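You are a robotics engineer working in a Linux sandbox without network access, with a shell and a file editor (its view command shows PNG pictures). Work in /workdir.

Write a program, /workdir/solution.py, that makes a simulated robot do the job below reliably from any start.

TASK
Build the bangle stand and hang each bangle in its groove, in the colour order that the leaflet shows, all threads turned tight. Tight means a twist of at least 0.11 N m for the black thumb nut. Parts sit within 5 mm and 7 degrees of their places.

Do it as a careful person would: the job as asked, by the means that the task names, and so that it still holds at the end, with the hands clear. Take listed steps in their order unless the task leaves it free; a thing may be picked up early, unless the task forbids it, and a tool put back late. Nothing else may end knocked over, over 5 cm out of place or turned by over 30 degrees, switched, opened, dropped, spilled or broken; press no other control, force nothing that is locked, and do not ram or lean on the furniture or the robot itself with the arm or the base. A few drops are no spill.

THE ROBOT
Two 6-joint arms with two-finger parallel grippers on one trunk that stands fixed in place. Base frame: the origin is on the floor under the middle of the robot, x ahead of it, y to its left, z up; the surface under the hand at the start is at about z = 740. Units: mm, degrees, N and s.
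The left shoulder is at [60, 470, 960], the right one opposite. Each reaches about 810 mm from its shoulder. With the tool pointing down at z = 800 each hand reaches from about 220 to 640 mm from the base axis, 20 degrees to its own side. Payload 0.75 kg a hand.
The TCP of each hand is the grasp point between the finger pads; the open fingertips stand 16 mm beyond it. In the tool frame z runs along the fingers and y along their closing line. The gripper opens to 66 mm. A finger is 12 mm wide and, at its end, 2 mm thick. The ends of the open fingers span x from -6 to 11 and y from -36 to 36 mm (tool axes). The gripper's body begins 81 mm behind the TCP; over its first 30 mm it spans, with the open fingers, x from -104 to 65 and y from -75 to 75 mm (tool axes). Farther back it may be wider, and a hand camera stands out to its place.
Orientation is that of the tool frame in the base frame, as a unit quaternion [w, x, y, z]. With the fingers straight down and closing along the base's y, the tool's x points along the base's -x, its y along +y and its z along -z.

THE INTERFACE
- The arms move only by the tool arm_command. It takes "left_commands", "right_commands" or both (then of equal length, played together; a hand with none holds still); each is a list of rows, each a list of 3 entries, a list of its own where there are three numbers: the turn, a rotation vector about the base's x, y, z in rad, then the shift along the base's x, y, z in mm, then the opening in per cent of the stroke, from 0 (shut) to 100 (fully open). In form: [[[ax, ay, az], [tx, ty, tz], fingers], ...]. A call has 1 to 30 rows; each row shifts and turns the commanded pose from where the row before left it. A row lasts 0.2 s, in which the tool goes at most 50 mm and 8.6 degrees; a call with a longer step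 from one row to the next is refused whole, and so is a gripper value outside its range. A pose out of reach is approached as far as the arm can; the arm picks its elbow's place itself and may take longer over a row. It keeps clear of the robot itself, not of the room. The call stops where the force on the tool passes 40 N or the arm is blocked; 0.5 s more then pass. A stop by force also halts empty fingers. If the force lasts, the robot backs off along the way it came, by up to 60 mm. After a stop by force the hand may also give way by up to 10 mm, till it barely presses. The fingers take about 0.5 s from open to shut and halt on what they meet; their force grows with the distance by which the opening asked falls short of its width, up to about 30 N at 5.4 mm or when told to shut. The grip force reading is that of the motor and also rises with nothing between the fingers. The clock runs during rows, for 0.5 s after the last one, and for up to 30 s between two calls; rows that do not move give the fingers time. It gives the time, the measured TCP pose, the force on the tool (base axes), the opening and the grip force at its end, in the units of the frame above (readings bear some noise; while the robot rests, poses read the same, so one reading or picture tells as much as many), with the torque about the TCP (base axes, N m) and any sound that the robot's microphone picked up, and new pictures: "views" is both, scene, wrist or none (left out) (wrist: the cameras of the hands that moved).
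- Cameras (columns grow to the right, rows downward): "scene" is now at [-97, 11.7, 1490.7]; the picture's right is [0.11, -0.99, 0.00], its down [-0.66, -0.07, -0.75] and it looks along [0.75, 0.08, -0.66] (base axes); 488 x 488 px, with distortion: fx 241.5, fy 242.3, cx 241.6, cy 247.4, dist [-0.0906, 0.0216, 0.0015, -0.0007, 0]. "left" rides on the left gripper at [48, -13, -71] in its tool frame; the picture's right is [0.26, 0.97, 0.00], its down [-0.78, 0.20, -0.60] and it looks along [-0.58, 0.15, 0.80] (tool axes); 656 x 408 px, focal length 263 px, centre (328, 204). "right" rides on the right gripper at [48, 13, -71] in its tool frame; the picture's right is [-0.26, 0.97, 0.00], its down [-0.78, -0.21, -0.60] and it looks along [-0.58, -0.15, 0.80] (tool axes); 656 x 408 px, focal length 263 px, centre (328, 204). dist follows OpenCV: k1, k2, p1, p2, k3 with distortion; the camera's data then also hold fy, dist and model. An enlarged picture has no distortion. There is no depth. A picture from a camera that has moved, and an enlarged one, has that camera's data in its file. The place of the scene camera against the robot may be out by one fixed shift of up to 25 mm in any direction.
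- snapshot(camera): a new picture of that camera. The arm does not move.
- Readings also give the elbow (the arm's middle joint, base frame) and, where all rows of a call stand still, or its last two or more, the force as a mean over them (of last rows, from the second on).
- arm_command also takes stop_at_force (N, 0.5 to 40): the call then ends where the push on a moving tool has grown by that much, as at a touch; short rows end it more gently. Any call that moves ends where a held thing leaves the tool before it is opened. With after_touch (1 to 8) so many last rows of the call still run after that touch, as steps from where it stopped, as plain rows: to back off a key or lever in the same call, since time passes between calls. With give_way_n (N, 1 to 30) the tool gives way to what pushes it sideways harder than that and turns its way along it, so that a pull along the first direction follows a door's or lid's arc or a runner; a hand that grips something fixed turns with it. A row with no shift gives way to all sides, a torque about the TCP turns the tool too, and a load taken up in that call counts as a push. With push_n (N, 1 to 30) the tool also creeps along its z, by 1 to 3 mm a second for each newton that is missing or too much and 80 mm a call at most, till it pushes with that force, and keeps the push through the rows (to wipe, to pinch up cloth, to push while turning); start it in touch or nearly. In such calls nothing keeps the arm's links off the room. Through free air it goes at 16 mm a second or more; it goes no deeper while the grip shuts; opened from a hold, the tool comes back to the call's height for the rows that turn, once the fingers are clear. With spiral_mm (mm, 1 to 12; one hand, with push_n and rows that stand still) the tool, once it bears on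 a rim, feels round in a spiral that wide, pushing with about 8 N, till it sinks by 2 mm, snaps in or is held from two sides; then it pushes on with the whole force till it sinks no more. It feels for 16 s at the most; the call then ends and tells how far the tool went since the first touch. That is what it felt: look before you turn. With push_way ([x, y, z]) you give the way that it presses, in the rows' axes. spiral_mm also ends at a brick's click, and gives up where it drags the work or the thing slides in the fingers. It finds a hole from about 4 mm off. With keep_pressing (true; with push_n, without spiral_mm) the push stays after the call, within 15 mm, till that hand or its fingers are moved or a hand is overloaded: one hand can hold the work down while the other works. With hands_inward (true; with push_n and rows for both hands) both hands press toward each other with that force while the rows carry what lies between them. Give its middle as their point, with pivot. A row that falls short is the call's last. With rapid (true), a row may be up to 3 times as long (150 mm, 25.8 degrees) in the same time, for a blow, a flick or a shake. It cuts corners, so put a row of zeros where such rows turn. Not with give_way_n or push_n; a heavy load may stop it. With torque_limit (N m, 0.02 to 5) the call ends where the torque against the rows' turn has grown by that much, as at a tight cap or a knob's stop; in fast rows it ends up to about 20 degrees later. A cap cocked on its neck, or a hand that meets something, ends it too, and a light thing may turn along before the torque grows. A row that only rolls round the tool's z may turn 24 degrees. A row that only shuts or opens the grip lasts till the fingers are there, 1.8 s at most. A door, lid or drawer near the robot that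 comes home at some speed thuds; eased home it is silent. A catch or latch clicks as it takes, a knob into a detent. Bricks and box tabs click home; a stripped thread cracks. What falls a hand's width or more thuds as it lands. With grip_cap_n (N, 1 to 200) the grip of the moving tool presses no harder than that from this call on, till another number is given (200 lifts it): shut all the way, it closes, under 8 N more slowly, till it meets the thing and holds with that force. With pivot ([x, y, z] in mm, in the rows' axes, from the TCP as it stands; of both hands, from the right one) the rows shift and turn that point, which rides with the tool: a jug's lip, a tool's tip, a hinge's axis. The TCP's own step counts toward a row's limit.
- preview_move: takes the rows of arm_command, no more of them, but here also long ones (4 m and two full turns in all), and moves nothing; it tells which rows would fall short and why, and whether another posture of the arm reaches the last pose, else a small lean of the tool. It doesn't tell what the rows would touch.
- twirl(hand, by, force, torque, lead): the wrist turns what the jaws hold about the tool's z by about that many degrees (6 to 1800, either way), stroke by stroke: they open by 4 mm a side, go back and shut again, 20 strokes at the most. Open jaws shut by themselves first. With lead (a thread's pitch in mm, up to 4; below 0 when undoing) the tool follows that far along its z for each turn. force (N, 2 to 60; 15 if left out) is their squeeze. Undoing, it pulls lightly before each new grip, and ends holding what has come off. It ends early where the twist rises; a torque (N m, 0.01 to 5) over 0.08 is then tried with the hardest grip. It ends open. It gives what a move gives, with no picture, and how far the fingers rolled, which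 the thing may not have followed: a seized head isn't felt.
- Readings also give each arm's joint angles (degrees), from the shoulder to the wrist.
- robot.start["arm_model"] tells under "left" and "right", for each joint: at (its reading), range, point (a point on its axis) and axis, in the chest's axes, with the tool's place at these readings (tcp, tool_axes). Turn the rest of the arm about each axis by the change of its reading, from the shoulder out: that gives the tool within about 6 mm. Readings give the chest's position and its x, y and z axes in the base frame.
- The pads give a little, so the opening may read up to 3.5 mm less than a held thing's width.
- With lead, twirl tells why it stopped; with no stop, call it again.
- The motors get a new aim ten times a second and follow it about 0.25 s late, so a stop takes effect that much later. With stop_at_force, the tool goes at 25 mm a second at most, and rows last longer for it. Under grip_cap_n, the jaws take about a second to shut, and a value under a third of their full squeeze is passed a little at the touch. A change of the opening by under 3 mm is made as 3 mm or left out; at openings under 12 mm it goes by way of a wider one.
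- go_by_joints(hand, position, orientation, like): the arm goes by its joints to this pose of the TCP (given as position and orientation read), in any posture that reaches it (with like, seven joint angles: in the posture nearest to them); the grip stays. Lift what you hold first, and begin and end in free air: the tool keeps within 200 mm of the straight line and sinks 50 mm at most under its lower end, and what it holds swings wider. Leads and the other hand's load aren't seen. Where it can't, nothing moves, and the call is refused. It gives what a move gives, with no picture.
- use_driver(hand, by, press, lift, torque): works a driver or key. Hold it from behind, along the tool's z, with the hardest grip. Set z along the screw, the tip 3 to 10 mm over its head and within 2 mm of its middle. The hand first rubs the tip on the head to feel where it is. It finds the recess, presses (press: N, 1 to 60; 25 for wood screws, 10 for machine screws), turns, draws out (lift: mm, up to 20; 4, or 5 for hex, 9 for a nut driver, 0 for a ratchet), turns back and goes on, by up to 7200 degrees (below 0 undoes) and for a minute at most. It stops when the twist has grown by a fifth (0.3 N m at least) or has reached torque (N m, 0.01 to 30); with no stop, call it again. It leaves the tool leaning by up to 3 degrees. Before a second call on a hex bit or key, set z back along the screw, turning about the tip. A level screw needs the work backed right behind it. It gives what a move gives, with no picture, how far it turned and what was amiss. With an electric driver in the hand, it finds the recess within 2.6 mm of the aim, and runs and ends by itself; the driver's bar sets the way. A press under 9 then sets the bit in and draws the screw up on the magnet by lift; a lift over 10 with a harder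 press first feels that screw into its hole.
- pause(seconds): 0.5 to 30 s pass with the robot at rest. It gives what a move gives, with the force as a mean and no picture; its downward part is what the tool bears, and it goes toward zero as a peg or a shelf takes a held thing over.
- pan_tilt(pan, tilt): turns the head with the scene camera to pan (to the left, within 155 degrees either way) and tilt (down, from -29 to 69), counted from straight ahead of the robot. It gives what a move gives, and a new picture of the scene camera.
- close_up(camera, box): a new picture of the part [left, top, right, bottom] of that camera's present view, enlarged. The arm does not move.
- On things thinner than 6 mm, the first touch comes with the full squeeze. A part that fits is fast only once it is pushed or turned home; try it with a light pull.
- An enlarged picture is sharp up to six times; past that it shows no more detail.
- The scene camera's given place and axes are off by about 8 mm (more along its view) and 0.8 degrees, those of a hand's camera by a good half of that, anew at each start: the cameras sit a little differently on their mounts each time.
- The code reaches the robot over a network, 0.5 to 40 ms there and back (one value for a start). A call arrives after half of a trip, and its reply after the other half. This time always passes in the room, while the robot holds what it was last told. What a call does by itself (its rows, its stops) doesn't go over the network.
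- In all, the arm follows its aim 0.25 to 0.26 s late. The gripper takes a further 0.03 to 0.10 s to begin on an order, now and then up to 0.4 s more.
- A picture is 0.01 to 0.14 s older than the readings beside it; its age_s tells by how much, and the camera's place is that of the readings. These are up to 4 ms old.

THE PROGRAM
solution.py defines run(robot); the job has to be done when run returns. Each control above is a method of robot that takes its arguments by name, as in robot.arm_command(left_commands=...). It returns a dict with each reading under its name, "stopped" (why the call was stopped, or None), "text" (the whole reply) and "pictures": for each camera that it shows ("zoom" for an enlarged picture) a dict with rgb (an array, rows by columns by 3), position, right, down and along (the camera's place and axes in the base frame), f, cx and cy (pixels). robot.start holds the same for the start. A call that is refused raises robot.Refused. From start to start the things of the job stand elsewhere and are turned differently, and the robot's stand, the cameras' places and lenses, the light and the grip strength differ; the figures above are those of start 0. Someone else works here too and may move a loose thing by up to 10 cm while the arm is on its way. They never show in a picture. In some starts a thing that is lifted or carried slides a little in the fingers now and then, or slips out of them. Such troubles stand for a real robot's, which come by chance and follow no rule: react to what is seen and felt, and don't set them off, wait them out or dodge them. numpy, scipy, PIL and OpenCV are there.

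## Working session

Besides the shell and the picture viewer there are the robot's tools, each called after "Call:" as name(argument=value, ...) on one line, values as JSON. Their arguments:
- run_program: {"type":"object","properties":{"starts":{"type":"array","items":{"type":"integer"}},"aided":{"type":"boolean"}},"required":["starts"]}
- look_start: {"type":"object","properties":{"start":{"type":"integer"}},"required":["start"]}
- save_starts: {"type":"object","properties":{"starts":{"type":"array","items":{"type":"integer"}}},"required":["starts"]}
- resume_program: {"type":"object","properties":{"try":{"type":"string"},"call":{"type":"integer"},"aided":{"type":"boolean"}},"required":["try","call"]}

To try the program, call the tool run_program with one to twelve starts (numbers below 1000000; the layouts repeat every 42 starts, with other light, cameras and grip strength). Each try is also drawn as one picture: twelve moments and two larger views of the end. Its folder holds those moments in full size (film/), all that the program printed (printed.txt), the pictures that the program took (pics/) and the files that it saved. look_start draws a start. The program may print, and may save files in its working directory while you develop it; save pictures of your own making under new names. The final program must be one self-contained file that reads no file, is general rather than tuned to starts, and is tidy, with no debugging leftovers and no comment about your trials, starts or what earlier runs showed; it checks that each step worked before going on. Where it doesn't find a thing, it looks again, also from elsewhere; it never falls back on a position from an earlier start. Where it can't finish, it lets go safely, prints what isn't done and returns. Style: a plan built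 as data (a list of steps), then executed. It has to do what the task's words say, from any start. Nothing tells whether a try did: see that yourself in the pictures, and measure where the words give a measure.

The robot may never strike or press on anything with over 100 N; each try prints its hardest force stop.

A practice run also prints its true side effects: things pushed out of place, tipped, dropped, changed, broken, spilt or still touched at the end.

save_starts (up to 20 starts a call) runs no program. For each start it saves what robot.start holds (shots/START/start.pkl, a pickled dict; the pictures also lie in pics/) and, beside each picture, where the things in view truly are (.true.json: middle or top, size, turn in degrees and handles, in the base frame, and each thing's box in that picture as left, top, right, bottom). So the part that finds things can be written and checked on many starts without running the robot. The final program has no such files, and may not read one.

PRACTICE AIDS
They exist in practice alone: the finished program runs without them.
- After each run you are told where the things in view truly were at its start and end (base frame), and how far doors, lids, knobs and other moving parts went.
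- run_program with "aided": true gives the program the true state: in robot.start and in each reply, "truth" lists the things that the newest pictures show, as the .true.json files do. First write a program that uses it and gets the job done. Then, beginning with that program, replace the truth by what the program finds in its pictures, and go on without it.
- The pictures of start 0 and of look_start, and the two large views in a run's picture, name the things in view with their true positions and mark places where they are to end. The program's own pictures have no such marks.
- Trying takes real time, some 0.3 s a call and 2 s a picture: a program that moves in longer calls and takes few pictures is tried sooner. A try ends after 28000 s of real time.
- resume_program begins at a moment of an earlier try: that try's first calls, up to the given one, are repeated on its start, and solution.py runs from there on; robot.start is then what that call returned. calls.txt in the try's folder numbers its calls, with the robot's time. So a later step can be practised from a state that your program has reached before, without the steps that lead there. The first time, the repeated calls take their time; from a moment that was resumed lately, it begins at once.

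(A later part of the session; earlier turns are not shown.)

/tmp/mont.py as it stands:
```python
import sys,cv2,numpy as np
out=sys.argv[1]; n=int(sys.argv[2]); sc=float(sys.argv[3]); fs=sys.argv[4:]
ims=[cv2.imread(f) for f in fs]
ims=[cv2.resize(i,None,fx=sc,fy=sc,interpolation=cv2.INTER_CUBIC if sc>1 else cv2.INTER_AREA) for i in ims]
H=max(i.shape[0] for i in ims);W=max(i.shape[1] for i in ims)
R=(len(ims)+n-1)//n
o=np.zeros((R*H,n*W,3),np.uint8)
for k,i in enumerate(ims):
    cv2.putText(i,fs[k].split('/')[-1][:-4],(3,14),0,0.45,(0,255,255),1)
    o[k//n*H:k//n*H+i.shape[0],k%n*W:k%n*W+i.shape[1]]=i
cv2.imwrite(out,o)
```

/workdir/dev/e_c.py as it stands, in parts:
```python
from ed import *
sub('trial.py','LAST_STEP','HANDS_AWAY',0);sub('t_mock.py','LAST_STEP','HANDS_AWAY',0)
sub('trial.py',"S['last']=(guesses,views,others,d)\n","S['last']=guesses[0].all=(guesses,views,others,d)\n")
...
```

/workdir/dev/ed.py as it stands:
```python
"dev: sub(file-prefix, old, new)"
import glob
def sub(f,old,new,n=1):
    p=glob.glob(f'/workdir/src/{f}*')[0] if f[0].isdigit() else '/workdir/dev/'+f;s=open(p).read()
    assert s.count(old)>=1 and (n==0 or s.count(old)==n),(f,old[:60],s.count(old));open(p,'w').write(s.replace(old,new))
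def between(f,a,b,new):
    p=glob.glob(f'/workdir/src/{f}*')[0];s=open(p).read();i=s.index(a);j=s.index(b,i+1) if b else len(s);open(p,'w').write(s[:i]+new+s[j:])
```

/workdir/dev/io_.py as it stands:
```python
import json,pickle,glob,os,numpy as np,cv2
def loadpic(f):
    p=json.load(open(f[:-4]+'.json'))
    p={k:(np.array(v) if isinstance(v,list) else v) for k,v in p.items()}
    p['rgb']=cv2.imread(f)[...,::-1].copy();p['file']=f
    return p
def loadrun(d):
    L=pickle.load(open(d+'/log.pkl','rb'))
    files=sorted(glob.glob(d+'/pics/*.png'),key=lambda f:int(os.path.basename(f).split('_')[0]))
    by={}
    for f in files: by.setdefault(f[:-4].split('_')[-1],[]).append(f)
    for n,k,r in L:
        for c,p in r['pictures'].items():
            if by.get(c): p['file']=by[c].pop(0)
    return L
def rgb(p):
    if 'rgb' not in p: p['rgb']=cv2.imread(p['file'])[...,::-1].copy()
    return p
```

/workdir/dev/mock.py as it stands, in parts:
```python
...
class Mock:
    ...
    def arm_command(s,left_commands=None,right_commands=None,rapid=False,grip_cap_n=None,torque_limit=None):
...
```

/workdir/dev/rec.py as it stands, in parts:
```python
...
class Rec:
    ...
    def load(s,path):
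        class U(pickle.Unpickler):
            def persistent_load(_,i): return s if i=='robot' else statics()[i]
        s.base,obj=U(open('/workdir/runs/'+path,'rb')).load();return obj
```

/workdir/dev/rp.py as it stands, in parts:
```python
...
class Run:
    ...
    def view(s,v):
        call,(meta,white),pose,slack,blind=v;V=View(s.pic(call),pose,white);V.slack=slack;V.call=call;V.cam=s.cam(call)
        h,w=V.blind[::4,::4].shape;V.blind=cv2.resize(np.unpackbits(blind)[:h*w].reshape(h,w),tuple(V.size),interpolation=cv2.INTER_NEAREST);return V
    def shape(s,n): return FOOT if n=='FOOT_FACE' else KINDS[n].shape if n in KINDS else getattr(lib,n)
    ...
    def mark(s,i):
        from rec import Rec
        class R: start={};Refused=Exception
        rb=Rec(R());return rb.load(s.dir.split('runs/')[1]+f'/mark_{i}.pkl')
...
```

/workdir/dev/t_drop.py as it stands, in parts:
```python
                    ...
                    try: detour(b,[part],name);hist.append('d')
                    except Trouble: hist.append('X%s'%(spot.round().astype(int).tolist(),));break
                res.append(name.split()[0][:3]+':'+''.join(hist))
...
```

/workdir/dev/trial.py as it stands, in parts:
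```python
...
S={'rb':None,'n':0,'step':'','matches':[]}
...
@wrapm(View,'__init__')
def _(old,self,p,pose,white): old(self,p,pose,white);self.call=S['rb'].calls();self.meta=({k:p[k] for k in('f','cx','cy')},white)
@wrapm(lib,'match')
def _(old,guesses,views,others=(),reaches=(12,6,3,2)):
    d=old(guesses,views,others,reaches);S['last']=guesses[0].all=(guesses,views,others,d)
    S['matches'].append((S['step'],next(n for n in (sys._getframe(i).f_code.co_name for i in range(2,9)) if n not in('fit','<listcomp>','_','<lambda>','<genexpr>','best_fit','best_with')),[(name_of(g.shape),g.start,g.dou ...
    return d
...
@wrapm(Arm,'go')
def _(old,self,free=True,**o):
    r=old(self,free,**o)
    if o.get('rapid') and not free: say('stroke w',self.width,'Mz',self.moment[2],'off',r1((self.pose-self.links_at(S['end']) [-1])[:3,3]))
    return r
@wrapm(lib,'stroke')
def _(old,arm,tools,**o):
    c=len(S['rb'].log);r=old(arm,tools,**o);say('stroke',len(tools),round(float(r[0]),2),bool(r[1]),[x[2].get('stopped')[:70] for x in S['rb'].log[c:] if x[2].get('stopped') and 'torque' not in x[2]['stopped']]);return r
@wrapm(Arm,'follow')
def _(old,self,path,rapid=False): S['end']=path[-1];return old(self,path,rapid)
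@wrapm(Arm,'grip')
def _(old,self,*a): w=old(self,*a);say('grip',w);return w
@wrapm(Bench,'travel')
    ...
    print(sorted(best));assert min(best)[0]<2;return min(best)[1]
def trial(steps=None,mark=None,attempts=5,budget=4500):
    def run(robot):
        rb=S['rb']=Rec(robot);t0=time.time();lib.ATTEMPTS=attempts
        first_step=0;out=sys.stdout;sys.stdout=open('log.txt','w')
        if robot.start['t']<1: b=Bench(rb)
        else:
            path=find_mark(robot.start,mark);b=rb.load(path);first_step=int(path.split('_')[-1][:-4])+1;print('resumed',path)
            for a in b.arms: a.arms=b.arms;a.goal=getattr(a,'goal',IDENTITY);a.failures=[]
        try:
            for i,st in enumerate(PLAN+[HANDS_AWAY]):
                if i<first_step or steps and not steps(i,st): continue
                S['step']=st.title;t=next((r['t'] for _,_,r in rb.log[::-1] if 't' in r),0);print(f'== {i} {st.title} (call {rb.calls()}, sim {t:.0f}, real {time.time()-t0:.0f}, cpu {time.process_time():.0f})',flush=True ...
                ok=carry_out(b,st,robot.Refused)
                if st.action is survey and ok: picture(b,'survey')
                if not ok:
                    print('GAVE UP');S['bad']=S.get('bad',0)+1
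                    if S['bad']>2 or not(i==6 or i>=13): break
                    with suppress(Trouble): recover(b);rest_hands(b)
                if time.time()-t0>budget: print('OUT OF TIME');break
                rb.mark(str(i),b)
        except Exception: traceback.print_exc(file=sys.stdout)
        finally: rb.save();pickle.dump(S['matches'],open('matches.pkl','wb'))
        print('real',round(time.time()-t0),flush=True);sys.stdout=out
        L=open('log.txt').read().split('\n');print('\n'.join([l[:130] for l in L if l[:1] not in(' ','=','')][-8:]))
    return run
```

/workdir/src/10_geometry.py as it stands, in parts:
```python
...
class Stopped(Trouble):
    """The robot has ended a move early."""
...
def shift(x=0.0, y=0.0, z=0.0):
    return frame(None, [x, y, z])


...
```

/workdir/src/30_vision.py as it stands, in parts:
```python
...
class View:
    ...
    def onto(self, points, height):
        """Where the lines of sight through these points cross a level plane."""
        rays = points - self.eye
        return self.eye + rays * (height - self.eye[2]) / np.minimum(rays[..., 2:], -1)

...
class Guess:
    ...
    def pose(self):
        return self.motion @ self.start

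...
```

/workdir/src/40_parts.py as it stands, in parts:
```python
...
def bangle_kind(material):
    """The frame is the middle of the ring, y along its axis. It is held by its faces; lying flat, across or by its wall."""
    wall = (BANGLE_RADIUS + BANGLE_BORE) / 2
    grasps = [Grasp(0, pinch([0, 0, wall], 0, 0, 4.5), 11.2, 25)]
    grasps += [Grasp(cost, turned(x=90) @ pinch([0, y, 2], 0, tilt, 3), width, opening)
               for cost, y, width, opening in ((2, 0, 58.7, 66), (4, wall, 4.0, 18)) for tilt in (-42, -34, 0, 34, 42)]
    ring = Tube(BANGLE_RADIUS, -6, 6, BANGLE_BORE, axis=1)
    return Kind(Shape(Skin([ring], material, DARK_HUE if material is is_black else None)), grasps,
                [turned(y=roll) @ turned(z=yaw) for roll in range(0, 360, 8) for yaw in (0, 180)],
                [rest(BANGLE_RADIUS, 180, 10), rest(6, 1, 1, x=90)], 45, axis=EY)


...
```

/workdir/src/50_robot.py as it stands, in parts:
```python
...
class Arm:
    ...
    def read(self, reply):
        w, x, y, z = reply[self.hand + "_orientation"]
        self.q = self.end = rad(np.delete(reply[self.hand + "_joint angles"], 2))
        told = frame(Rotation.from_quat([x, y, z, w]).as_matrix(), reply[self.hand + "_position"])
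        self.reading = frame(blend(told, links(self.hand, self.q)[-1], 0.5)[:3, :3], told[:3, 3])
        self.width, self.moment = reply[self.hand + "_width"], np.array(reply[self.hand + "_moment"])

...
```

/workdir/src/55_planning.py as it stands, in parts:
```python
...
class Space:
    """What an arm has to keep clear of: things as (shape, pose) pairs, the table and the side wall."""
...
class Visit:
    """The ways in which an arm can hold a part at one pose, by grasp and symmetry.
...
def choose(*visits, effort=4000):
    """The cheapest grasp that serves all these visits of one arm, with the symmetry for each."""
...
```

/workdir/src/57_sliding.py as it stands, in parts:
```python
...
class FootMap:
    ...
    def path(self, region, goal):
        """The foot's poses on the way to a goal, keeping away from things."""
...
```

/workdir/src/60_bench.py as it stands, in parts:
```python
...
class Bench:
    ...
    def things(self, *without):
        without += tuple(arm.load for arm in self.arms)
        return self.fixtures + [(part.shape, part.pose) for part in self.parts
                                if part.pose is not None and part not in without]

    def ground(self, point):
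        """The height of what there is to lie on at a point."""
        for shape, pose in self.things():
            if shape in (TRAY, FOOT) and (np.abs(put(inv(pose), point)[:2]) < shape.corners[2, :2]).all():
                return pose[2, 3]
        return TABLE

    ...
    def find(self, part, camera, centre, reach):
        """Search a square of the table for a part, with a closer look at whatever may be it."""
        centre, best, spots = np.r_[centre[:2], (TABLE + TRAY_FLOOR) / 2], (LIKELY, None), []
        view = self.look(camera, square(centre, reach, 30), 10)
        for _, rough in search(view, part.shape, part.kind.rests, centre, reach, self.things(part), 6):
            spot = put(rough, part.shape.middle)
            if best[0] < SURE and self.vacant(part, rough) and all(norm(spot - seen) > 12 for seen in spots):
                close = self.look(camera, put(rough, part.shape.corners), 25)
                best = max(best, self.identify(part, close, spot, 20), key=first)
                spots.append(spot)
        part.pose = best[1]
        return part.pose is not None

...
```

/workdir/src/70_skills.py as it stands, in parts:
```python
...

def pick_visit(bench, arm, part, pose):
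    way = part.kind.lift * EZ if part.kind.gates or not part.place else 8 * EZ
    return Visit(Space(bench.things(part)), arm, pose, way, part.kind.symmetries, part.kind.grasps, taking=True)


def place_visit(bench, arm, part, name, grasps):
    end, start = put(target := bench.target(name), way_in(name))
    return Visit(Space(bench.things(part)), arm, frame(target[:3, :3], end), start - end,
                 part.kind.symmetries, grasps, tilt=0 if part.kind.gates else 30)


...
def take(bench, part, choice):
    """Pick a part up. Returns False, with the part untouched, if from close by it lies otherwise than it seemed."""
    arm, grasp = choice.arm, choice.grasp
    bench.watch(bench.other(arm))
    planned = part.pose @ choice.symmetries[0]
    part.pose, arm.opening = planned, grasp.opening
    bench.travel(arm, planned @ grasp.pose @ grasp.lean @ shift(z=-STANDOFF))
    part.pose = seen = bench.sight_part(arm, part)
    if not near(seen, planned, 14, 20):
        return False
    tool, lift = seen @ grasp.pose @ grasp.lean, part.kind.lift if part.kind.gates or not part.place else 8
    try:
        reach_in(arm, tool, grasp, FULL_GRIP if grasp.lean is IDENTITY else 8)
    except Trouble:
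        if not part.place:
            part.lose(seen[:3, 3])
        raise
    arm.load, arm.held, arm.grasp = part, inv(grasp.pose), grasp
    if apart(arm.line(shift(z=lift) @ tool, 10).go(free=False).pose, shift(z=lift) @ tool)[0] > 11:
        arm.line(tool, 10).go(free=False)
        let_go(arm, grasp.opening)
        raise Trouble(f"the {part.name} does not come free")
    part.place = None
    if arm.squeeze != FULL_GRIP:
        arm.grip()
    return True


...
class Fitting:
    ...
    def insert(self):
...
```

View /tmp/fail13.png

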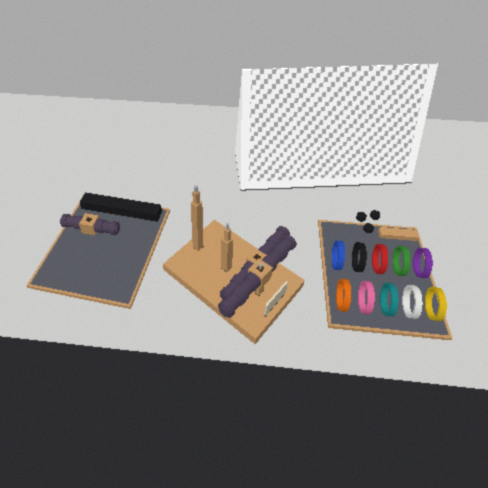

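```bash
cd /workdir/dev; cat > e1.py <<'E'
from ed import *
sub('60','''            spot = put(rough, part.shape.middle)
            if best[0]''','''            spot = put(rough, part.shape.middle)
            raised_spot = view.onto(spot, spot[2] + FOOT_TOP - centre[2])
            if self.ground(raised_spot) == FOOT_TOP:
                rough, spot = shift(*raised_spot - spot) @ rough, raised_spot
            if best[0]''')
sub('70','''def pick_visit(bench, arm, part, pose):
    way = part.kind.lift * EZ if part.kind.gates or not part.place else 8 * EZ
    return Visit(Space(bench.things(part)), arm, pose, way, part.kind.symmetries, part.kind.grasps, taking=True)
''','''def lift_for(part, pose):
    """How far a part is lifted straight up. For a bangle that hangs, or lies flat, a little is enough."""
    return part.kind.lift if part.kind.gates or not part.place and abs(pose[2, 1]) < 0.5 else 8


def pick_visit(bench, arm, part, pose):
    way = lift_for(part, pose) * EZ
    return Visit(Space(bench.things(part)), arm, pose, way, part.kind.symmetries, part.kind.grasps, taking=True)
''')
sub('70',"seen @ grasp.pose @ grasp.lean, part.kind.lift if part.kind.gates or not part.place else 8","seen @ grasp.pose @ grasp.lean, lift_for(part, seen)")
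sub('t_drop.py',"hist.append('X%s'%(spot.round().astype(int).tolist(),))","hist.append('X%s%s'%(put(inv(b.foot.pose),spot).round().astype(int).tolist(),'P' if any(choose(pick_visit(b,a,part,part.pose)).arm for a in b.arms) else ''))")
E
/tmp/py e1.py; (timeout 560 /tmp/py t_drop.py bangle 0 13 > /tmp/o0 2>&1 &) ; time timeout 560 /tmp/py t_drop.py bangle 5 22 > /tmp/o1 2>&1; sleep 5; cat /tmp/o0 /tmp/o1
```

```text
0 [377.  52.] 56 ora:X[-56, -6, 0] yel:X[-62, 4, 0] blu:d0 pur:d0 whi:X[4, -39, 0] bla:d0 red:d0 gre:6 tea:X[-28, 32, 0] pin:X[18, -113, -24]
13 [398.  41.] 56 ora:X[-62, -44, 0] yel:6 blu:X[7, -40, 0] pur:10 whi:X[-35, -39, 0] bla:d0 red:d0 gre:6 tea:X[-62, 47, 0] pin:8
5 [398.  31.] 84 ora:d0 yel:d0 blu:5 pur:X[-26, 21, 0] whi:7 bla:d1 red:X[-71, 4, 0] gre:d1 tea:X[-14, 113, -24] pin:d0
22 [524.  24.] 60 ora:X[57, -50, 0] yel:d0 blu:X[7, 3, 0] pur:X[-26, -41, 0] whi:X[54, 11, 0] bla:X[-11, -185, -24] red:X[-40, 41, 0] gre:d0 tea:X[-37, 34, 0] pin:X[-18, -116, -24]
real	0m40.254s
user	0m39.071s
sys	0m0.704s
```

```bash
cd /workdir/dev; cat > e1.py <<'E'
from ed import *
sub('40','''               for cost, y, width, opening in ((2, 0, 58.7, 66), (4, wall, 4.0, 18)) for tilt in (-42, -34, 0, 34, 42)]
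''','''               for cost, y, width, opening in ((2, 0, 58.7, 66), (4, wall, 4.0, 18)) for tilt in range(-70, 71, 10)]
''')
E
/tmp/py e1.py; (timeout 560 /tmp/py t_drop.py bangle 0 13 > /tmp/o0 2>&1 &) ; time timeout 560 /tmp/py t_drop.py bangle 5 22 > /tmp/o1 2>&1; sleep 15; cat /tmp/o0 /tmp/o1
```

```text
0 [377.  52.] 56 ora:X[-56, -6, 0] yel:X[-62, 4, 0] blu:d0 pur:10 whi:X[4, -39, 0] bla:d0 red:d0 gre:5 tea:X[-28, 32, 0] pin:d0
13 [398.  41.] 56 ora:X[-62, -44, 0] yel:7 blu:X[7, -40, 0] pur:10 whi:X[-35, -39, 0] bla:d0 red:d0 gre:6 tea:X[-62, 47, 0] pin:7
5 [398.  31.] 84 ora:d0 yel:dd0 blu:7 pur:X[-26, 21, 0] whi:6 bla:d1 red:X[-71, 4, 0] gre:d0 tea:X[-14, 113, -24] pin:d0
22 [524.  24.] 60 ora:X[57, -50, 0] yel:d0 blu:X[7, 3, 0] pur:X[-26, -41, 0] whi:d2 bla:X[-11, -185, -24] red:X[-40, 41, 0] gre:d0 tea:X[-37, 34, 0] pin:X[-18, -116, -24]
real	1m3.061s
user	1m1.809s
sys	0m0.612s
```

```bash
cd /workdir/dev; cat > e1.py <<'E'
from ed import *
sub('trial.py','''def _(old,self,free=True,**o):
    r=old(self,free,**o)
''','''def _(old,self,free=True,**o):
    if self.load and free and not o and len(self.rows)>=10 and S.get('drop') and S['step'] not in S['dropped'] and S['step'].startswith('put'):
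        S['dropped'].add(S['step']);fam=self.load.name.split()[-1];k=int(S['rng'].integers(3,min(28,len(self.rows)-2)))
        at=self.pose[:3,3]+np.sum([x[1] for x in self.rows[:k]],0)
        if S['rng'].random()<S['drop'].get(fam,0) and at[0]>S['bench'].edge[0,3]+50:
            rows=self.rows[:k]+[[a,b,100*min(66,self.width+8)/66] for a,b,c in self.rows[k:k+2]];self.rows=[]
            S['rb'].arm_command(**{self.hand+'_commands':rows});rp=S['rb'].arm_command(**{self.hand+'_commands':[[[0,0,0],[0,0,0],0]]})
            for a in self.arms: a.read(rp)
            self.command=self.sent=self.aim(self.q,0);raise Stopped(f'DROP {self.load.name} at {at.round()}')
    r=old(self,free,**o)
''')
sub('trial.py',"def trial(steps=None,mark=None,attempts=5,budget=4500):","def trial(steps=None,mark=None,attempts=6,budget=4500,drop=None):")
sub('trial.py',"        try:\n            for i,st","        S.update(drop=drop,dropped=set(),bench=b,rng=np.random.default_rng(int(1000*abs(robot.start['left_position'][1]))))\n        try:\n            for i,st")
sub('trial.py',"print('\\n'.join([l[:130] for l in L if l[:1] not in(' ','=','')][-8:]))","print('\\n'.join(list(dict.fromkeys(l.replace('Trying to ','').replace(' in its place','')[:90] for l in L if l[:1] not in(' ','=','')))[-9:]))")
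sub('trial.py',"{k:p[k] for k in('f','cx','cy')}","{k:p[k] for k in('f','cx','cy')}")
E
/tmp/py e1.py; cat > /workdir/solution.py <<'E'
import sys; sys.path.insert(0,'/workdir/dev')
from trial import trial
run=trial(budget=3600,drop={'bangle':0.3,'nut':0.12,'roll':0.06,'post':0.06})
E
/tmp/py -c "import trial; print('ok')"
```

```text
ok
```

Call:
run_program(starts=[253,255,257,258,262,263,267,279], aided=true)

```text
start 253: the program ran to its end; ended at 1694 s after 2246 calls; force stops 0; side effects: none; picture: runs/042_start253/film.png
truly, at the start (base frame, mm): bangle stand foot middle [481.0, 93.0, 752.0], turned -81.0 degrees; price sign middle [545.0, -327.0, 772.0], turned -90.0 degrees; short post middle [540.0, 263.0, 801.0], turned -97.0 degrees; long velvet roll middle [348.0, 433.0, 764.0], turned -107.0 degrees; red bangle middle [453.0, -265.0, 777.0], turned -90.0 degrees; orange bangle middle [361.0, -181.0, 777.0], turned -90.0 degrees; yellow bangle middle [361.0, -349.0, 777.0], turned -90.0 degrees; green bangle middle [453.0, -307.0, 777.0], turned -90.0 degrees; middling post middle [557.0, 398.0, 826.0], turned -97.0 degrees; long velvet roll middle [410.0, 242.0, 764.0], turned 3.0 degrees; teal bangle middle [361.0, -265.0, 777.0], turned -90.0 degrees; blue bangle middle [453.0, -181.0, 777.0], turned -90.0 degrees; purple bangle middle [453.0, -349.0, 777.0], turned -90.0 degrees; pink bangle middle [361.0, -223.0, 777.0], turned -90.0 degrees; tall post middle [549.0, 331.0, 851.0], turned -97.0 degrees; short velvet roll middle [503.0, 372.0, 764.0], turned 83.0 degrees
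truly, at the end (base frame, mm): bangle stand foot middle [390.0, 36.0, 752.0], turned -26.0 degrees; price sign middle [345.0, -59.0, 777.0], turned -26.0 degrees; short post middle [362.0, -22.0, 797.0], turned 64.0 degrees; long velvet roll middle [362.0, -22.0, 820.0], turned 154.0 degrees; red bangle middle [290.0, 13.0, 807.0], turned -26.0 degrees; orange bangle middle [325.0, -4.0, 807.0], turned -26.0 degrees; yellow bangle middle [400.0, -41.0, 807.0], turned -28.0 degrees; green bangle middle [435.0, -58.0, 807.0], turned 154.0 degrees; middling post middle [397.0, 50.0, 822.0], turned -116.0 degrees; long velvet roll middle [397.0, 50.0, 870.0], turned 155.0 degrees; teal bangle middle [324.0, 84.0, 857.0], turned -25.0 degrees; blue bangle middle [360.0, 67.0, 857.0], turned -22.0 degrees; purple bangle middle [435.0, 32.0, 856.0], turned -25.0 degrees; pink bangle middle [471.0, 15.0, 857.0], turned -27.0 degrees; tall post middle [431.0, 122.0, 847.0], turned -115.0 degrees; short velvet roll middle [431.0, 122.0, 920.0], turned 155.0 degrees
put the short post: the short post does not go in
put the white bangle: DROP white bangle at [ 318.   89. 1006.]
put the white bangle: the white bangle is nowhere to be seen
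GAVE UP
put the green bangle: DROP green bangle at [ 447. -299.  872.]
check the stand: the white bangle is nowhere to be seen
OUT OF TIME
real 3664

start 255: the program ran to its end; ended at 999 s after 1228 calls; force stops 0; side effects: none; picture: runs/042_start255/film.png
truly, at the start (base frame, mm): bangle stand foot middle [496.0, 130.0, 752.0], turned 95.0 degrees; price sign middle [584.0, -292.0, 772.0], turned -92.0 degrees; short post middle [599.0, 301.0, 801.0], turned -98.0 degrees; long velvet roll middle [394.0, 411.0, 764.0], turned 87.0 degrees; red bangle middle [494.0, -228.0, 777.0], turned -92.0 degrees; orange bangle middle [404.0, -141.0, 777.0], turned -92.0 degrees; yellow bangle middle [400.0, -309.0, 777.0], turned -92.0 degrees; green bangle middle [493.0, -270.0, 777.0], turned -92.0 degrees; middling post middle [617.0, 436.0, 826.0], turned -98.0 degrees; long velvet roll middle [473.0, 387.0, 764.0], turned -98.0 degrees; teal bangle middle [402.0, -225.0, 777.0], turned -92.0 degrees; blue bangle middle [496.0, -144.0, 777.0], turned -92.0 degrees; purple bangle middle [492.0, -312.0, 777.0], turned -92.0 degrees; pink bangle middle [403.0, -183.0, 777.0], turned -92.0 degrees; tall post middle [608.0, 369.0, 851.0], turned -98.0 degrees; short velvet roll middle [550.0, 309.0, 764.0], turned -95.0 degrees
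truly, at the end (base frame, mm): bangle stand foot middle [391.0, 39.0, 752.0], turned -19.0 degrees; price sign middle [357.0, -61.0, 777.0], turned -19.0 degrees; long velvet roll middle [371.0, -22.0, 820.0], turned -18.0 degrees; red bangle middle [494.0, -228.0, 778.0], turned -92.0 degrees; orange bangle middle [330.0, -9.0, 807.0], turned -18.0 degrees; yellow bangle middle [412.0, -36.0, 807.0], turned -20.0 degrees; green bangle middle [492.0, -270.0, 777.0], turned -92.0 degrees; middling post middle [396.0, 53.0, 822.0], turned -110.0 degrees; long velvet roll middle [396.0, 53.0, 870.0], turned 161.0 degrees; teal bangle middle [401.0, -226.0, 777.0], turned -92.0 degrees; blue bangle middle [356.0, 67.0, 857.0], turned -20.0 degrees; purple bangle middle [438.0, 39.0, 857.0], turned -21.0 degrees; pink bangle middle [403.0, -184.0, 777.0], turned -92.0 degrees; tall post middle [422.0, 129.0, 847.0], turned -108.0 degrees; short velvet roll middle [422.0, 129.0, 920.0], turned -18.0 degrees; white bangle middle [617.0, -14.0, 746.0], turned -13.0 degrees
put the low nut: the nut cannot be taken where it lies
GAVE UP
turn the low nut tight: the nut cannot be taken where it lies
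put the orange bangle: DROP orange bangle at [ 395. -226. 1109.]
put the white bangle: DROP white bangle at [ 407. -205. 1090.]
put the white bangle: the white bangle is nowhere to be seen
real 2156

start 257: the program ran to its end; ended at 1186 s after 1307 calls; force stops 0; side effects: none; picture: runs/042_start257/film.png
truly, at the start (base frame, mm): bangle stand foot middle [446.0, 50.0, 752.0], turned 114.0 degrees; price sign middle [543.0, -306.0, 772.0], turned -95.0 degrees; short post middle [538.0, 242.0, 801.0], turned -90.0 degrees; long velvet roll middle [310.0, 300.0, 764.0], turned 81.0 degrees; red bangle middle [457.0, -237.0, 777.0], turned -95.0 degrees; orange bangle middle [372.0, -146.0, 777.0], turned -95.0 degrees; yellow bangle middle [358.0, -313.0, 777.0], turned -95.0 degrees; green bangle middle [454.0, -279.0, 777.0], turned -95.0 degrees; middling post middle [539.0, 378.0, 826.0], turned -90.0 degrees; long velvet roll middle [402.0, 311.0, 764.0], turned -90.0 degrees; teal bangle middle [365.0, -229.0, 777.0], turned -95.0 degrees; blue bangle middle [464.0, -153.0, 777.0], turned -95.0 degrees; purple bangle middle [450.0, -321.0, 777.0], turned -95.0 degrees; pink bangle middle [369.0, -187.0, 777.0], turned -95.0 degrees; tall post middle [538.0, 310.0, 851.0], turned -90.0 degrees; short velvet roll middle [464.0, 310.0, 764.0], turned -90.0 degrees
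truly, at the end (base frame, mm): bangle stand foot middle [395.0, 39.0, 752.0], turned -25.0 degrees; price sign middle [349.0, -56.0, 777.0], turned -25.0 degrees; short post middle [367.0, -20.0, 797.0], turned -25.0 degrees; long velvet roll middle [367.0, -20.0, 820.0], turned -25.0 degrees; red bangle middle [457.0, -237.0, 777.0], turned -95.0 degrees; orange bangle middle [330.0, -3.0, 807.0], turned -25.0 degrees; yellow bangle middle [405.0, -37.0, 807.0], turned -26.0 degrees; green bangle middle [454.0, -279.0, 777.0], turned -95.0 degrees; middling post middle [401.0, 52.0, 822.0], turned -116.0 degrees; long velvet roll middle [401.0, 53.0, 870.0], turned -26.0 degrees; teal bangle middle [365.0, -229.0, 777.0], turned -95.0 degrees; blue bangle middle [361.0, 72.0, 857.0], turned -25.0 degrees; purple bangle middle [439.0, 34.0, 857.0], turned -28.0 degrees; pink bangle middle [369.0, -188.0, 777.0], turned -95.0 degrees; tall post middle [435.0, 125.0, 847.0], turned -114.0 degrees; short velvet roll middle [435.0, 125.0, 920.0], turned -24.0 degrees
put the short post: DROP short post at [518. 198. 873.]
put the top roll: the short roll is no longer where it was
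put the low nut: DROP nut at [426. -68. 886.]
put the low nut: the nut cannot be taken where it lies
GAVE UP
turn the low nut tight: the nut cannot be taken where it lies
put the black bangle: DROP black bangle at [515. -51. 992.]
put the black bangle: the black bangle is nowhere to be seen
real 2426

start 258: the program ran to its end; ended at 1186 s after 1362 calls; force stops 0; side effects: none; picture: runs/042_start258/film.png
truly, at the start (base frame, mm): bangle stand foot middle [598.0, -60.0, 752.0], turned -88.0 degrees; price sign middle [695.0, -377.0, 772.0], turned -90.0 degrees; short post middle [683.0, 202.0, 801.0], turned -89.0 degrees; long velvet roll middle [476.0, 193.0, 764.0], turned -85.0 degrees; red bangle middle [603.0, -315.0, 777.0], turned -90.0 degrees; orange bangle middle [511.0, -231.0, 777.0], turned -90.0 degrees; yellow bangle middle [511.0, -399.0, 777.0], turned -90.0 degrees; green bangle middle [603.0, -357.0, 777.0], turned -90.0 degrees; middling post middle [681.0, 338.0, 826.0], turned -89.0 degrees; long velvet roll middle [546.0, 269.0, 764.0], turned -89.0 degrees; teal bangle middle [511.0, -315.0, 777.0], turned -90.0 degrees; blue bangle middle [603.0, -231.0, 777.0], turned -90.0 degrees; purple bangle middle [603.0, -399.0, 777.0], turned -90.0 degrees; pink bangle middle [511.0, -273.0, 777.0], turned -90.0 degrees; tall post middle [682.0, 270.0, 851.0], turned -89.0 degrees; short velvet roll middle [623.0, 227.0, 764.0], turned -73.0 degrees
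truly, at the end (base frame, mm): bangle stand foot middle [454.0, -40.0, 752.0], turned -1.0 degrees; price sign middle [452.0, -144.0, 777.0], turned -1.0 degrees; short post middle [453.0, -105.0, 797.0], turned 179.0 degrees; long velvet roll middle [455.0, -24.0, 870.0], turned -2.0 degrees; red bangle middle [605.0, -315.0, 777.0], turned -90.0 degrees; orange bangle middle [502.0, -241.0, 780.0], turned -82.0 degrees; yellow bangle middle [514.0, -400.0, 777.0], turned -90.0 degrees; green bangle middle [606.0, -357.0, 777.0], turned -90.0 degrees; long velvet roll middle [453.0, -104.0, 820.0], turned -1.0 degrees; teal bangle middle [513.0, -316.0, 777.0], turned -90.0 degrees; blue bangle middle [605.0, -231.0, 778.0], turned -90.0 degrees; purple bangle middle [606.0, -399.0, 777.0], turned -90.0 degrees; pink bangle middle [513.0, -274.0, 777.0], turned -90.0 degrees; tall post middle [456.0, 55.0, 847.0], turned -92.0 degrees; short velvet roll middle [456.0, 55.0, 920.0], turned 0.0 degrees; white bangle middle [514.0, -358.0, 777.0], turned -90.0 degrees
put the middling post: DROP middling post at [ 637.  231. 1062.]
put the middle roll: DROP long roll at [ 472.  233. 1040.]
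put the top roll: the short roll is no longer where it was
put the low nut: the nut cannot be taken where it lies
GAVE UP
turn the low nut tight: the nut cannot be taken where it lies
put the orange bangle: the orange bangle is no longer where it was
put the orange bangle: the orange bangle is nowhere to be seen
real 2437

start 262: the program ran to its end; ended at 1348 s after 1425 calls; force stops 0; side effects: bs bangle white on the floor; picture: runs/042_start262/film.png
truly, at the start (base frame, mm): bangle stand foot middle [506.0, -86.0, 752.0], turned 26.0 degrees; price sign middle [594.0, -418.0, 772.0], turned -90.0 degrees; short post middle [603.0, 136.0, 801.0], turned -90.0 degrees; long velvet roll middle [358.0, 276.0, 760.0], turned -86.0 degrees; red bangle middle [502.0, -356.0, 777.0], turned -90.0 degrees; orange bangle middle [409.0, -273.0, 777.0], turned -90.0 degrees; yellow bangle middle [410.0, -441.0, 777.0], turned -90.0 degrees; green bangle middle [502.0, -398.0, 777.0], turned -90.0 degrees; long velvet roll middle [467.0, 204.0, 764.0], turned -90.0 degrees; teal bangle middle [410.0, -357.0, 777.0], turned -90.0 degrees; blue bangle middle [501.0, -272.0, 777.0], turned -90.0 degrees; purple bangle middle [502.0, -440.0, 777.0], turned -90.0 degrees; pink bangle middle [409.0, -315.0, 777.0], turned -90.0 degrees; tall post middle [603.0, 204.0, 851.0], turned -90.0 degrees; short velvet roll middle [529.0, 204.0, 764.0], turned -90.0 degrees; white bangle middle [410.0, -399.0, 777.0], turned -90.0 degrees
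truly, at the end (base frame, mm): bangle stand foot middle [380.0, -40.0, 752.0], turned -4.0 degrees; price sign middle [374.0, -144.0, 777.0], turned -3.0 degrees; short post middle [376.0, -105.0, 797.0], turned 175.0 degrees; long velvet roll middle [381.0, -25.0, 870.0], turned -3.0 degrees; red bangle middle [295.0, -97.0, 807.0], turned -6.0 degrees; orange bangle middle [333.0, -100.0, 807.0], turned -6.0 degrees; yellow bangle middle [418.0, -109.0, 807.0], turned -6.0 degrees; green bangle middle [457.0, -112.0, 807.0], turned -8.0 degrees; middling post middle [381.0, -25.0, 822.0], turned 176.0 degrees; long velvet roll middle [376.0, -105.0, 820.0], turned -5.0 degrees; teal bangle middle [300.0, -21.0, 856.0], turned -3.0 degrees; blue bangle middle [338.0, -23.0, 857.0], turned -3.0 degrees; purple bangle middle [425.0, -27.0, 857.0], turned -3.0 degrees; pink bangle middle [461.0, -29.0, 857.0], turned -4.0 degrees; tall post middle [386.0, 55.0, 847.0], turned -93.0 degrees; short velvet roll middle [386.0, 55.0, 920.0], turned -4.0 degrees
put the white bangle: DROP white bangle at [ 423. -397. 1043.]
put the white bangle: the white bangle is no longer where it was
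put the white bangle: the left hand closed to 0 mm instead of 59
GAVE UP
check the stand: the white bangle is no longer where it was
check the stand: the left hand closed to 0 mm instead of 59
real 2719

start 263: the program ran to its end; ended at 647 s after 652 calls; force stops 0; side effects: none; picture: runs/042_start263/film.png
truly, at the start (base frame, mm): bangle stand foot middle [560.0, -19.0, 752.0], turned -102.0 degrees; price sign middle [654.0, -323.0, 772.0], turned -93.0 degrees; short post middle [639.0, 247.0, 801.0], turned -98.0 degrees; long velvet roll middle [451.0, 331.0, 764.0], turned -98.0 degrees; red bangle middle [566.0, -257.0, 777.0], turned -93.0 degrees; orange bangle middle [479.0, -168.0, 777.0], turned -93.0 degrees; yellow bangle middle [470.0, -336.0, 777.0], turned -93.0 degrees; green bangle middle [564.0, -299.0, 777.0], turned -93.0 degrees; middling post middle [656.0, 382.0, 826.0], turned -98.0 degrees; long velvet roll middle [513.0, 332.0, 764.0], turned -98.0 degrees; teal bangle middle [474.0, -252.0, 777.0], turned -93.0 degrees; blue bangle middle [571.0, -173.0, 777.0], turned -93.0 degrees; purple bangle middle [562.0, -341.0, 777.0], turned -93.0 degrees; pink bangle middle [476.0, -210.0, 777.0], turned -93.0 degrees; tall post middle [648.0, 314.0, 851.0], turned -98.0 degrees; short velvet roll middle [584.0, 291.0, 764.0], turned 67.0 degrees
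truly, at the end (base frame, mm): bangle stand foot middle [422.0, 21.0, 752.0], turned -5.0 degrees; price sign middle [413.0, -84.0, 777.0], turned -5.0 degrees; short post middle [417.0, -44.0, 797.0], turned 175.0 degrees; long velvet roll middle [423.0, 35.0, 870.0], turned 175.0 degrees; red bangle middle [567.0, -257.0, 778.0], turned -93.0 degrees; orange bangle middle [479.0, -168.0, 777.0], turned -93.0 degrees; yellow bangle middle [471.0, -336.0, 777.0], turned -93.0 degrees; green bangle middle [565.0, -299.0, 777.0], turned -93.0 degrees; middling post middle [423.0, 36.0, 822.0], turned -95.0 degrees; long velvet roll middle [416.0, -44.0, 820.0], turned -4.0 degrees; teal bangle middle [475.0, -252.0, 777.0], turned -93.0 degrees; blue bangle middle [571.0, -173.0, 778.0], turned -93.0 degrees; purple bangle middle [563.0, -341.0, 777.0], turned -93.0 degrees; pink bangle middle [477.0, -210.0, 777.0], turned -93.0 degrees; tall post middle [430.0, 115.0, 847.0], turned 176.0 degrees; short velvet roll middle [430.0, 115.0, 920.0], turned -5.0 degrees
put the top nut: DROP nut at [ 653. -293.  973.]
put the middle nut: the nut cannot be taken where it lies
GAVE UP
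turn the middle nut tight: the nut cannot be taken where it lies
put the low nut: the nut cannot be taken where it lies
real 1294

start 267: the program ran to its end; ended at 1716 s after 1863 calls; force stops 0; side effects: none; picture: runs/042_start267/film.png
truly, at the start (base frame, mm): bangle stand foot middle [551.0, -56.0, 752.0], turned -70.0 degrees; price sign middle [664.0, -382.0, 772.0], turned -93.0 degrees; short post middle [626.0, 191.0, 801.0], turned -87.0 degrees; long velvet roll middle [406.0, 198.0, 764.0], turned 112.0 degrees; red bangle middle [575.0, -315.0, 777.0], turned -93.0 degrees; orange bangle middle [488.0, -227.0, 777.0], turned -93.0 degrees; yellow bangle middle [479.0, -395.0, 777.0], turned -93.0 degrees; green bangle middle [573.0, -357.0, 777.0], turned -93.0 degrees; long velvet roll middle [487.0, 251.0, 764.0], turned -87.0 degrees; teal bangle middle [483.0, -311.0, 777.0], turned -93.0 degrees; blue bangle middle [579.0, -232.0, 777.0], turned -93.0 degrees; purple bangle middle [571.0, -399.0, 777.0], turned -93.0 degrees; pink bangle middle [485.0, -269.0, 777.0], turned -93.0 degrees; tall post middle [622.0, 259.0, 851.0], turned -87.0 degrees; short velvet roll middle [549.0, 254.0, 764.0], turned -87.0 degrees; white bangle middle [481.0, -353.0, 777.0], turned -93.0 degrees
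truly, at the end (base frame, mm): bangle stand foot middle [410.0, -35.0, 752.0], turned -3.0 degrees; price sign middle [404.0, -139.0, 777.0], turned -3.0 degrees; short post middle [407.0, -100.0, 797.0], turned 176.0 degrees; long velvet roll middle [411.0, -20.0, 870.0], turned 175.0 degrees; red bangle middle [327.0, -94.0, 807.0], turned -4.0 degrees; orange bangle middle [364.0, -97.0, 807.0], turned -4.0 degrees; yellow bangle middle [449.0, -103.0, 807.0], turned -6.0 degrees; green bangle middle [489.0, -106.0, 807.0], turned -6.0 degrees; middling post middle [411.0, -20.0, 822.0], turned 176.0 degrees; long velvet roll middle [407.0, -100.0, 820.0], turned -4.0 degrees; teal bangle middle [489.0, -289.0, 767.0], turned -89.0 degrees; blue bangle middle [368.0, -16.0, 857.0], turned -3.0 degrees; purple bangle middle [454.0, -24.0, 857.0], turned -5.0 degrees; pink bangle middle [491.0, -261.0, 778.0], turned -93.0 degrees; tall post middle [416.0, 60.0, 847.0], turned -93.0 degrees; short velvet roll middle [416.0, 60.0, 920.0], turned -3.0 degrees
put the sign: the right arm was stopped: stopped in row 4 (right hand): the held thing lef
put the top roll: DROP short roll at [550. 234. 998.]
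put the teal bangle: DROP teal bangle at [ 495. -336.  994.]
put the teal bangle: the teal bangle is nowhere to be seen
GAVE UP
put the pink bangle: the pink bangle is no longer where it was
put the pink bangle: the pink bangle is nowhere to be seen
check the stand: the teal bangle is nowhere to be seen
real 3264

start 279: the program ran to its end; ended at 1505 s after 1553 calls; force stops 0; side effects: none; picture: runs/042_start279/film.png
truly, at the start (base frame, mm): bangle stand foot middle [545.0, -28.0, 752.0], turned -111.0 degrees; price sign middle [639.0, -361.0, 772.0], turned -87.0 degrees; short post middle [672.0, 197.0, 801.0], turned -88.0 degrees; long velvet roll middle [438.0, 224.0, 764.0], turned 64.0 degrees; red bangle middle [544.0, -304.0, 777.0], turned -87.0 degrees; orange bangle middle [448.0, -225.0, 777.0], turned -87.0 degrees; yellow bangle middle [457.0, -393.0, 777.0], turned -87.0 degrees; green bangle middle [546.0, -346.0, 777.0], turned -87.0 degrees; middling post middle [667.0, 333.0, 826.0], turned -88.0 degrees; long velvet roll middle [533.0, 261.0, 764.0], turned -88.0 degrees; teal bangle middle [452.0, -309.0, 777.0], turned -87.0 degrees; blue bangle middle [540.0, -220.0, 777.0], turned -87.0 degrees; purple bangle middle [548.0, -388.0, 777.0], turned -87.0 degrees; pink bangle middle [450.0, -267.0, 777.0], turned -87.0 degrees; tall post middle [669.0, 265.0, 851.0], turned -88.0 degrees; short velvet roll middle [595.0, 263.0, 764.0], turned -88.0 degrees
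truly, at the end (base frame, mm): bangle stand foot middle [402.0, -15.0, 752.0], turned 2.0 degrees; price sign middle [407.0, -120.0, 777.0], turned 2.0 degrees; short post middle [405.0, -80.0, 797.0], turned -178.0 degrees; long velvet roll middle [402.0, 0.0, 870.0], turned -179.0 degrees; red bangle middle [545.0, -304.0, 777.0], turned -87.0 degrees; orange bangle middle [449.0, -225.0, 777.0], turned -87.0 degrees; yellow bangle middle [458.0, -393.0, 777.0], turned -87.0 degrees; green bangle middle [548.0, -346.0, 777.0], turned -87.0 degrees; long velvet roll middle [405.0, -80.0, 820.0], turned 3.0 degrees; teal bangle middle [453.0, -309.0, 778.0], turned -87.0 degrees; blue bangle middle [541.0, -220.0, 777.0], turned -87.0 degrees; purple bangle middle [550.0, -388.0, 778.0], turned -87.0 degrees; pink bangle middle [451.0, -267.0, 778.0], turned -87.0 degrees; tall post middle [398.0, 80.0, 847.0], turned -178.0 degrees; short velvet roll middle [399.0, 80.0, 920.0], turned 1.0 degrees; white bangle middle [456.0, -351.0, 778.0], turned -87.0 degrees
put the top nut: the nut is no longer where it was
put the top nut: DROP nut at [ 637. -303.  940.]
put the middle nut: the nut cannot be taken where it lies
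GAVE UP
turn the middle nut tight: the nut cannot be taken where it lies
put the low nut: the nut cannot be taken where it lies
real 3141
```

```bash
cd /workdir/dev; cat > t_a.py <<'E'
from rp import *
for run,mk in(('255',16),('257',17),('258',16),('263',14),('279',14)):
    R=Run('042_start'+run);b=R.mark(mk);parts=[p for p in b.parts if p.name=='nut' and not p.place]
    tray=[p for s,p in b.fixtures if s is TRAY][1]
    for p in parts:
        cs=[choose(pick_visit(b,a,p,p.pose)) for a in b.arms] if p.pose is not None else None
        print(run,p.pose[:3,3].round(),'axis',p.pose[:3,2].round(1),'in tray',put(inv(tray),p.pose[:3,3]).round(),[(round(float(c.cost),1),c.arm and c.grasp.width) for c in cs],'leaflet',put(inv(b.fixtures[-1][1]),p.pose[:3,3]).round())
    print('   place',[round(float(choose(place_visit(b,a,p,'low nut' if mk>14 else 'middle nut',p.kind.grasps)).cost),1) for a in b.arms],'foot',b.foot.pose[:2,3].round())
E
/tmp/py t_a.py; cd /workdir/runs; python3 /tmp/mont.py /tmp/m.jpg 2 0.55 042_start255/survey.jpg 042_start258/survey.jpg 042_start263/survey.jpg 042_start279/survey.jpg
```

```text
255 [ 646. -253.  745.] axis [ 0.  0. -1.] in tray [164. -11.  -3.] [(inf, None), (inf, None)] leaflet [-34. -31.   5.]
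   place [0.4, 0.1] foot [387.  28.]
257 [296.  33. 751.] axis [0.3 1.  0. ] in tray [-208.  265.    3.] [(inf, None), (inf, None)] leaflet [-316.  384.   11.]
   place [0.3, 0.0] foot [427.  27.]
258 [ 745. -318.  749.] axis [0. 0. 1.] in tray [145. -13.   1.] [(inf, None), (inf, None)] leaflet [-118.  -16.    9.]
   place [4.5, 0.0] foot [461. -28.]
263 [ 659. -255.  754.] axis [ 0.  0. -1.] in tray [77. 21.  6.] [(inf, None), (inf, None)] leaflet [-157.   28.   14.]
263 [ 653. -230.  756.] axis [-0.  0.  1.] in tray [69. 45.  8.] [(inf, None), (inf, None)] leaflet [-158.   53.   16.]
   place [0.2, 0.6] foot [445.   5.]
279 [ 595. -227.  754.] axis [ 0. -0. -1.] in tray [74. 93.  6.] [(inf, None), (inf, None)] leaflet [-181.   74.   14.]Traceback (most recent call last):
  File "/workdir/dev/t_a.py", line 7, in <module>
    print(run,p.pose[:3,3].round(),'axis',p.pose[:3,2].round(1),'in tray',put(inv(tray),p.pose[:3,3]).round(),[(round(float(c.cost),1),c.arm and c.grasp.width) for c in cs],'leaflet',put(inv(b.fixtures[-1][1]),p.pose[:3,3]).round())
              ~~~~~~^^^^^^
TypeError: 'NoneType' object is not subscriptable
```

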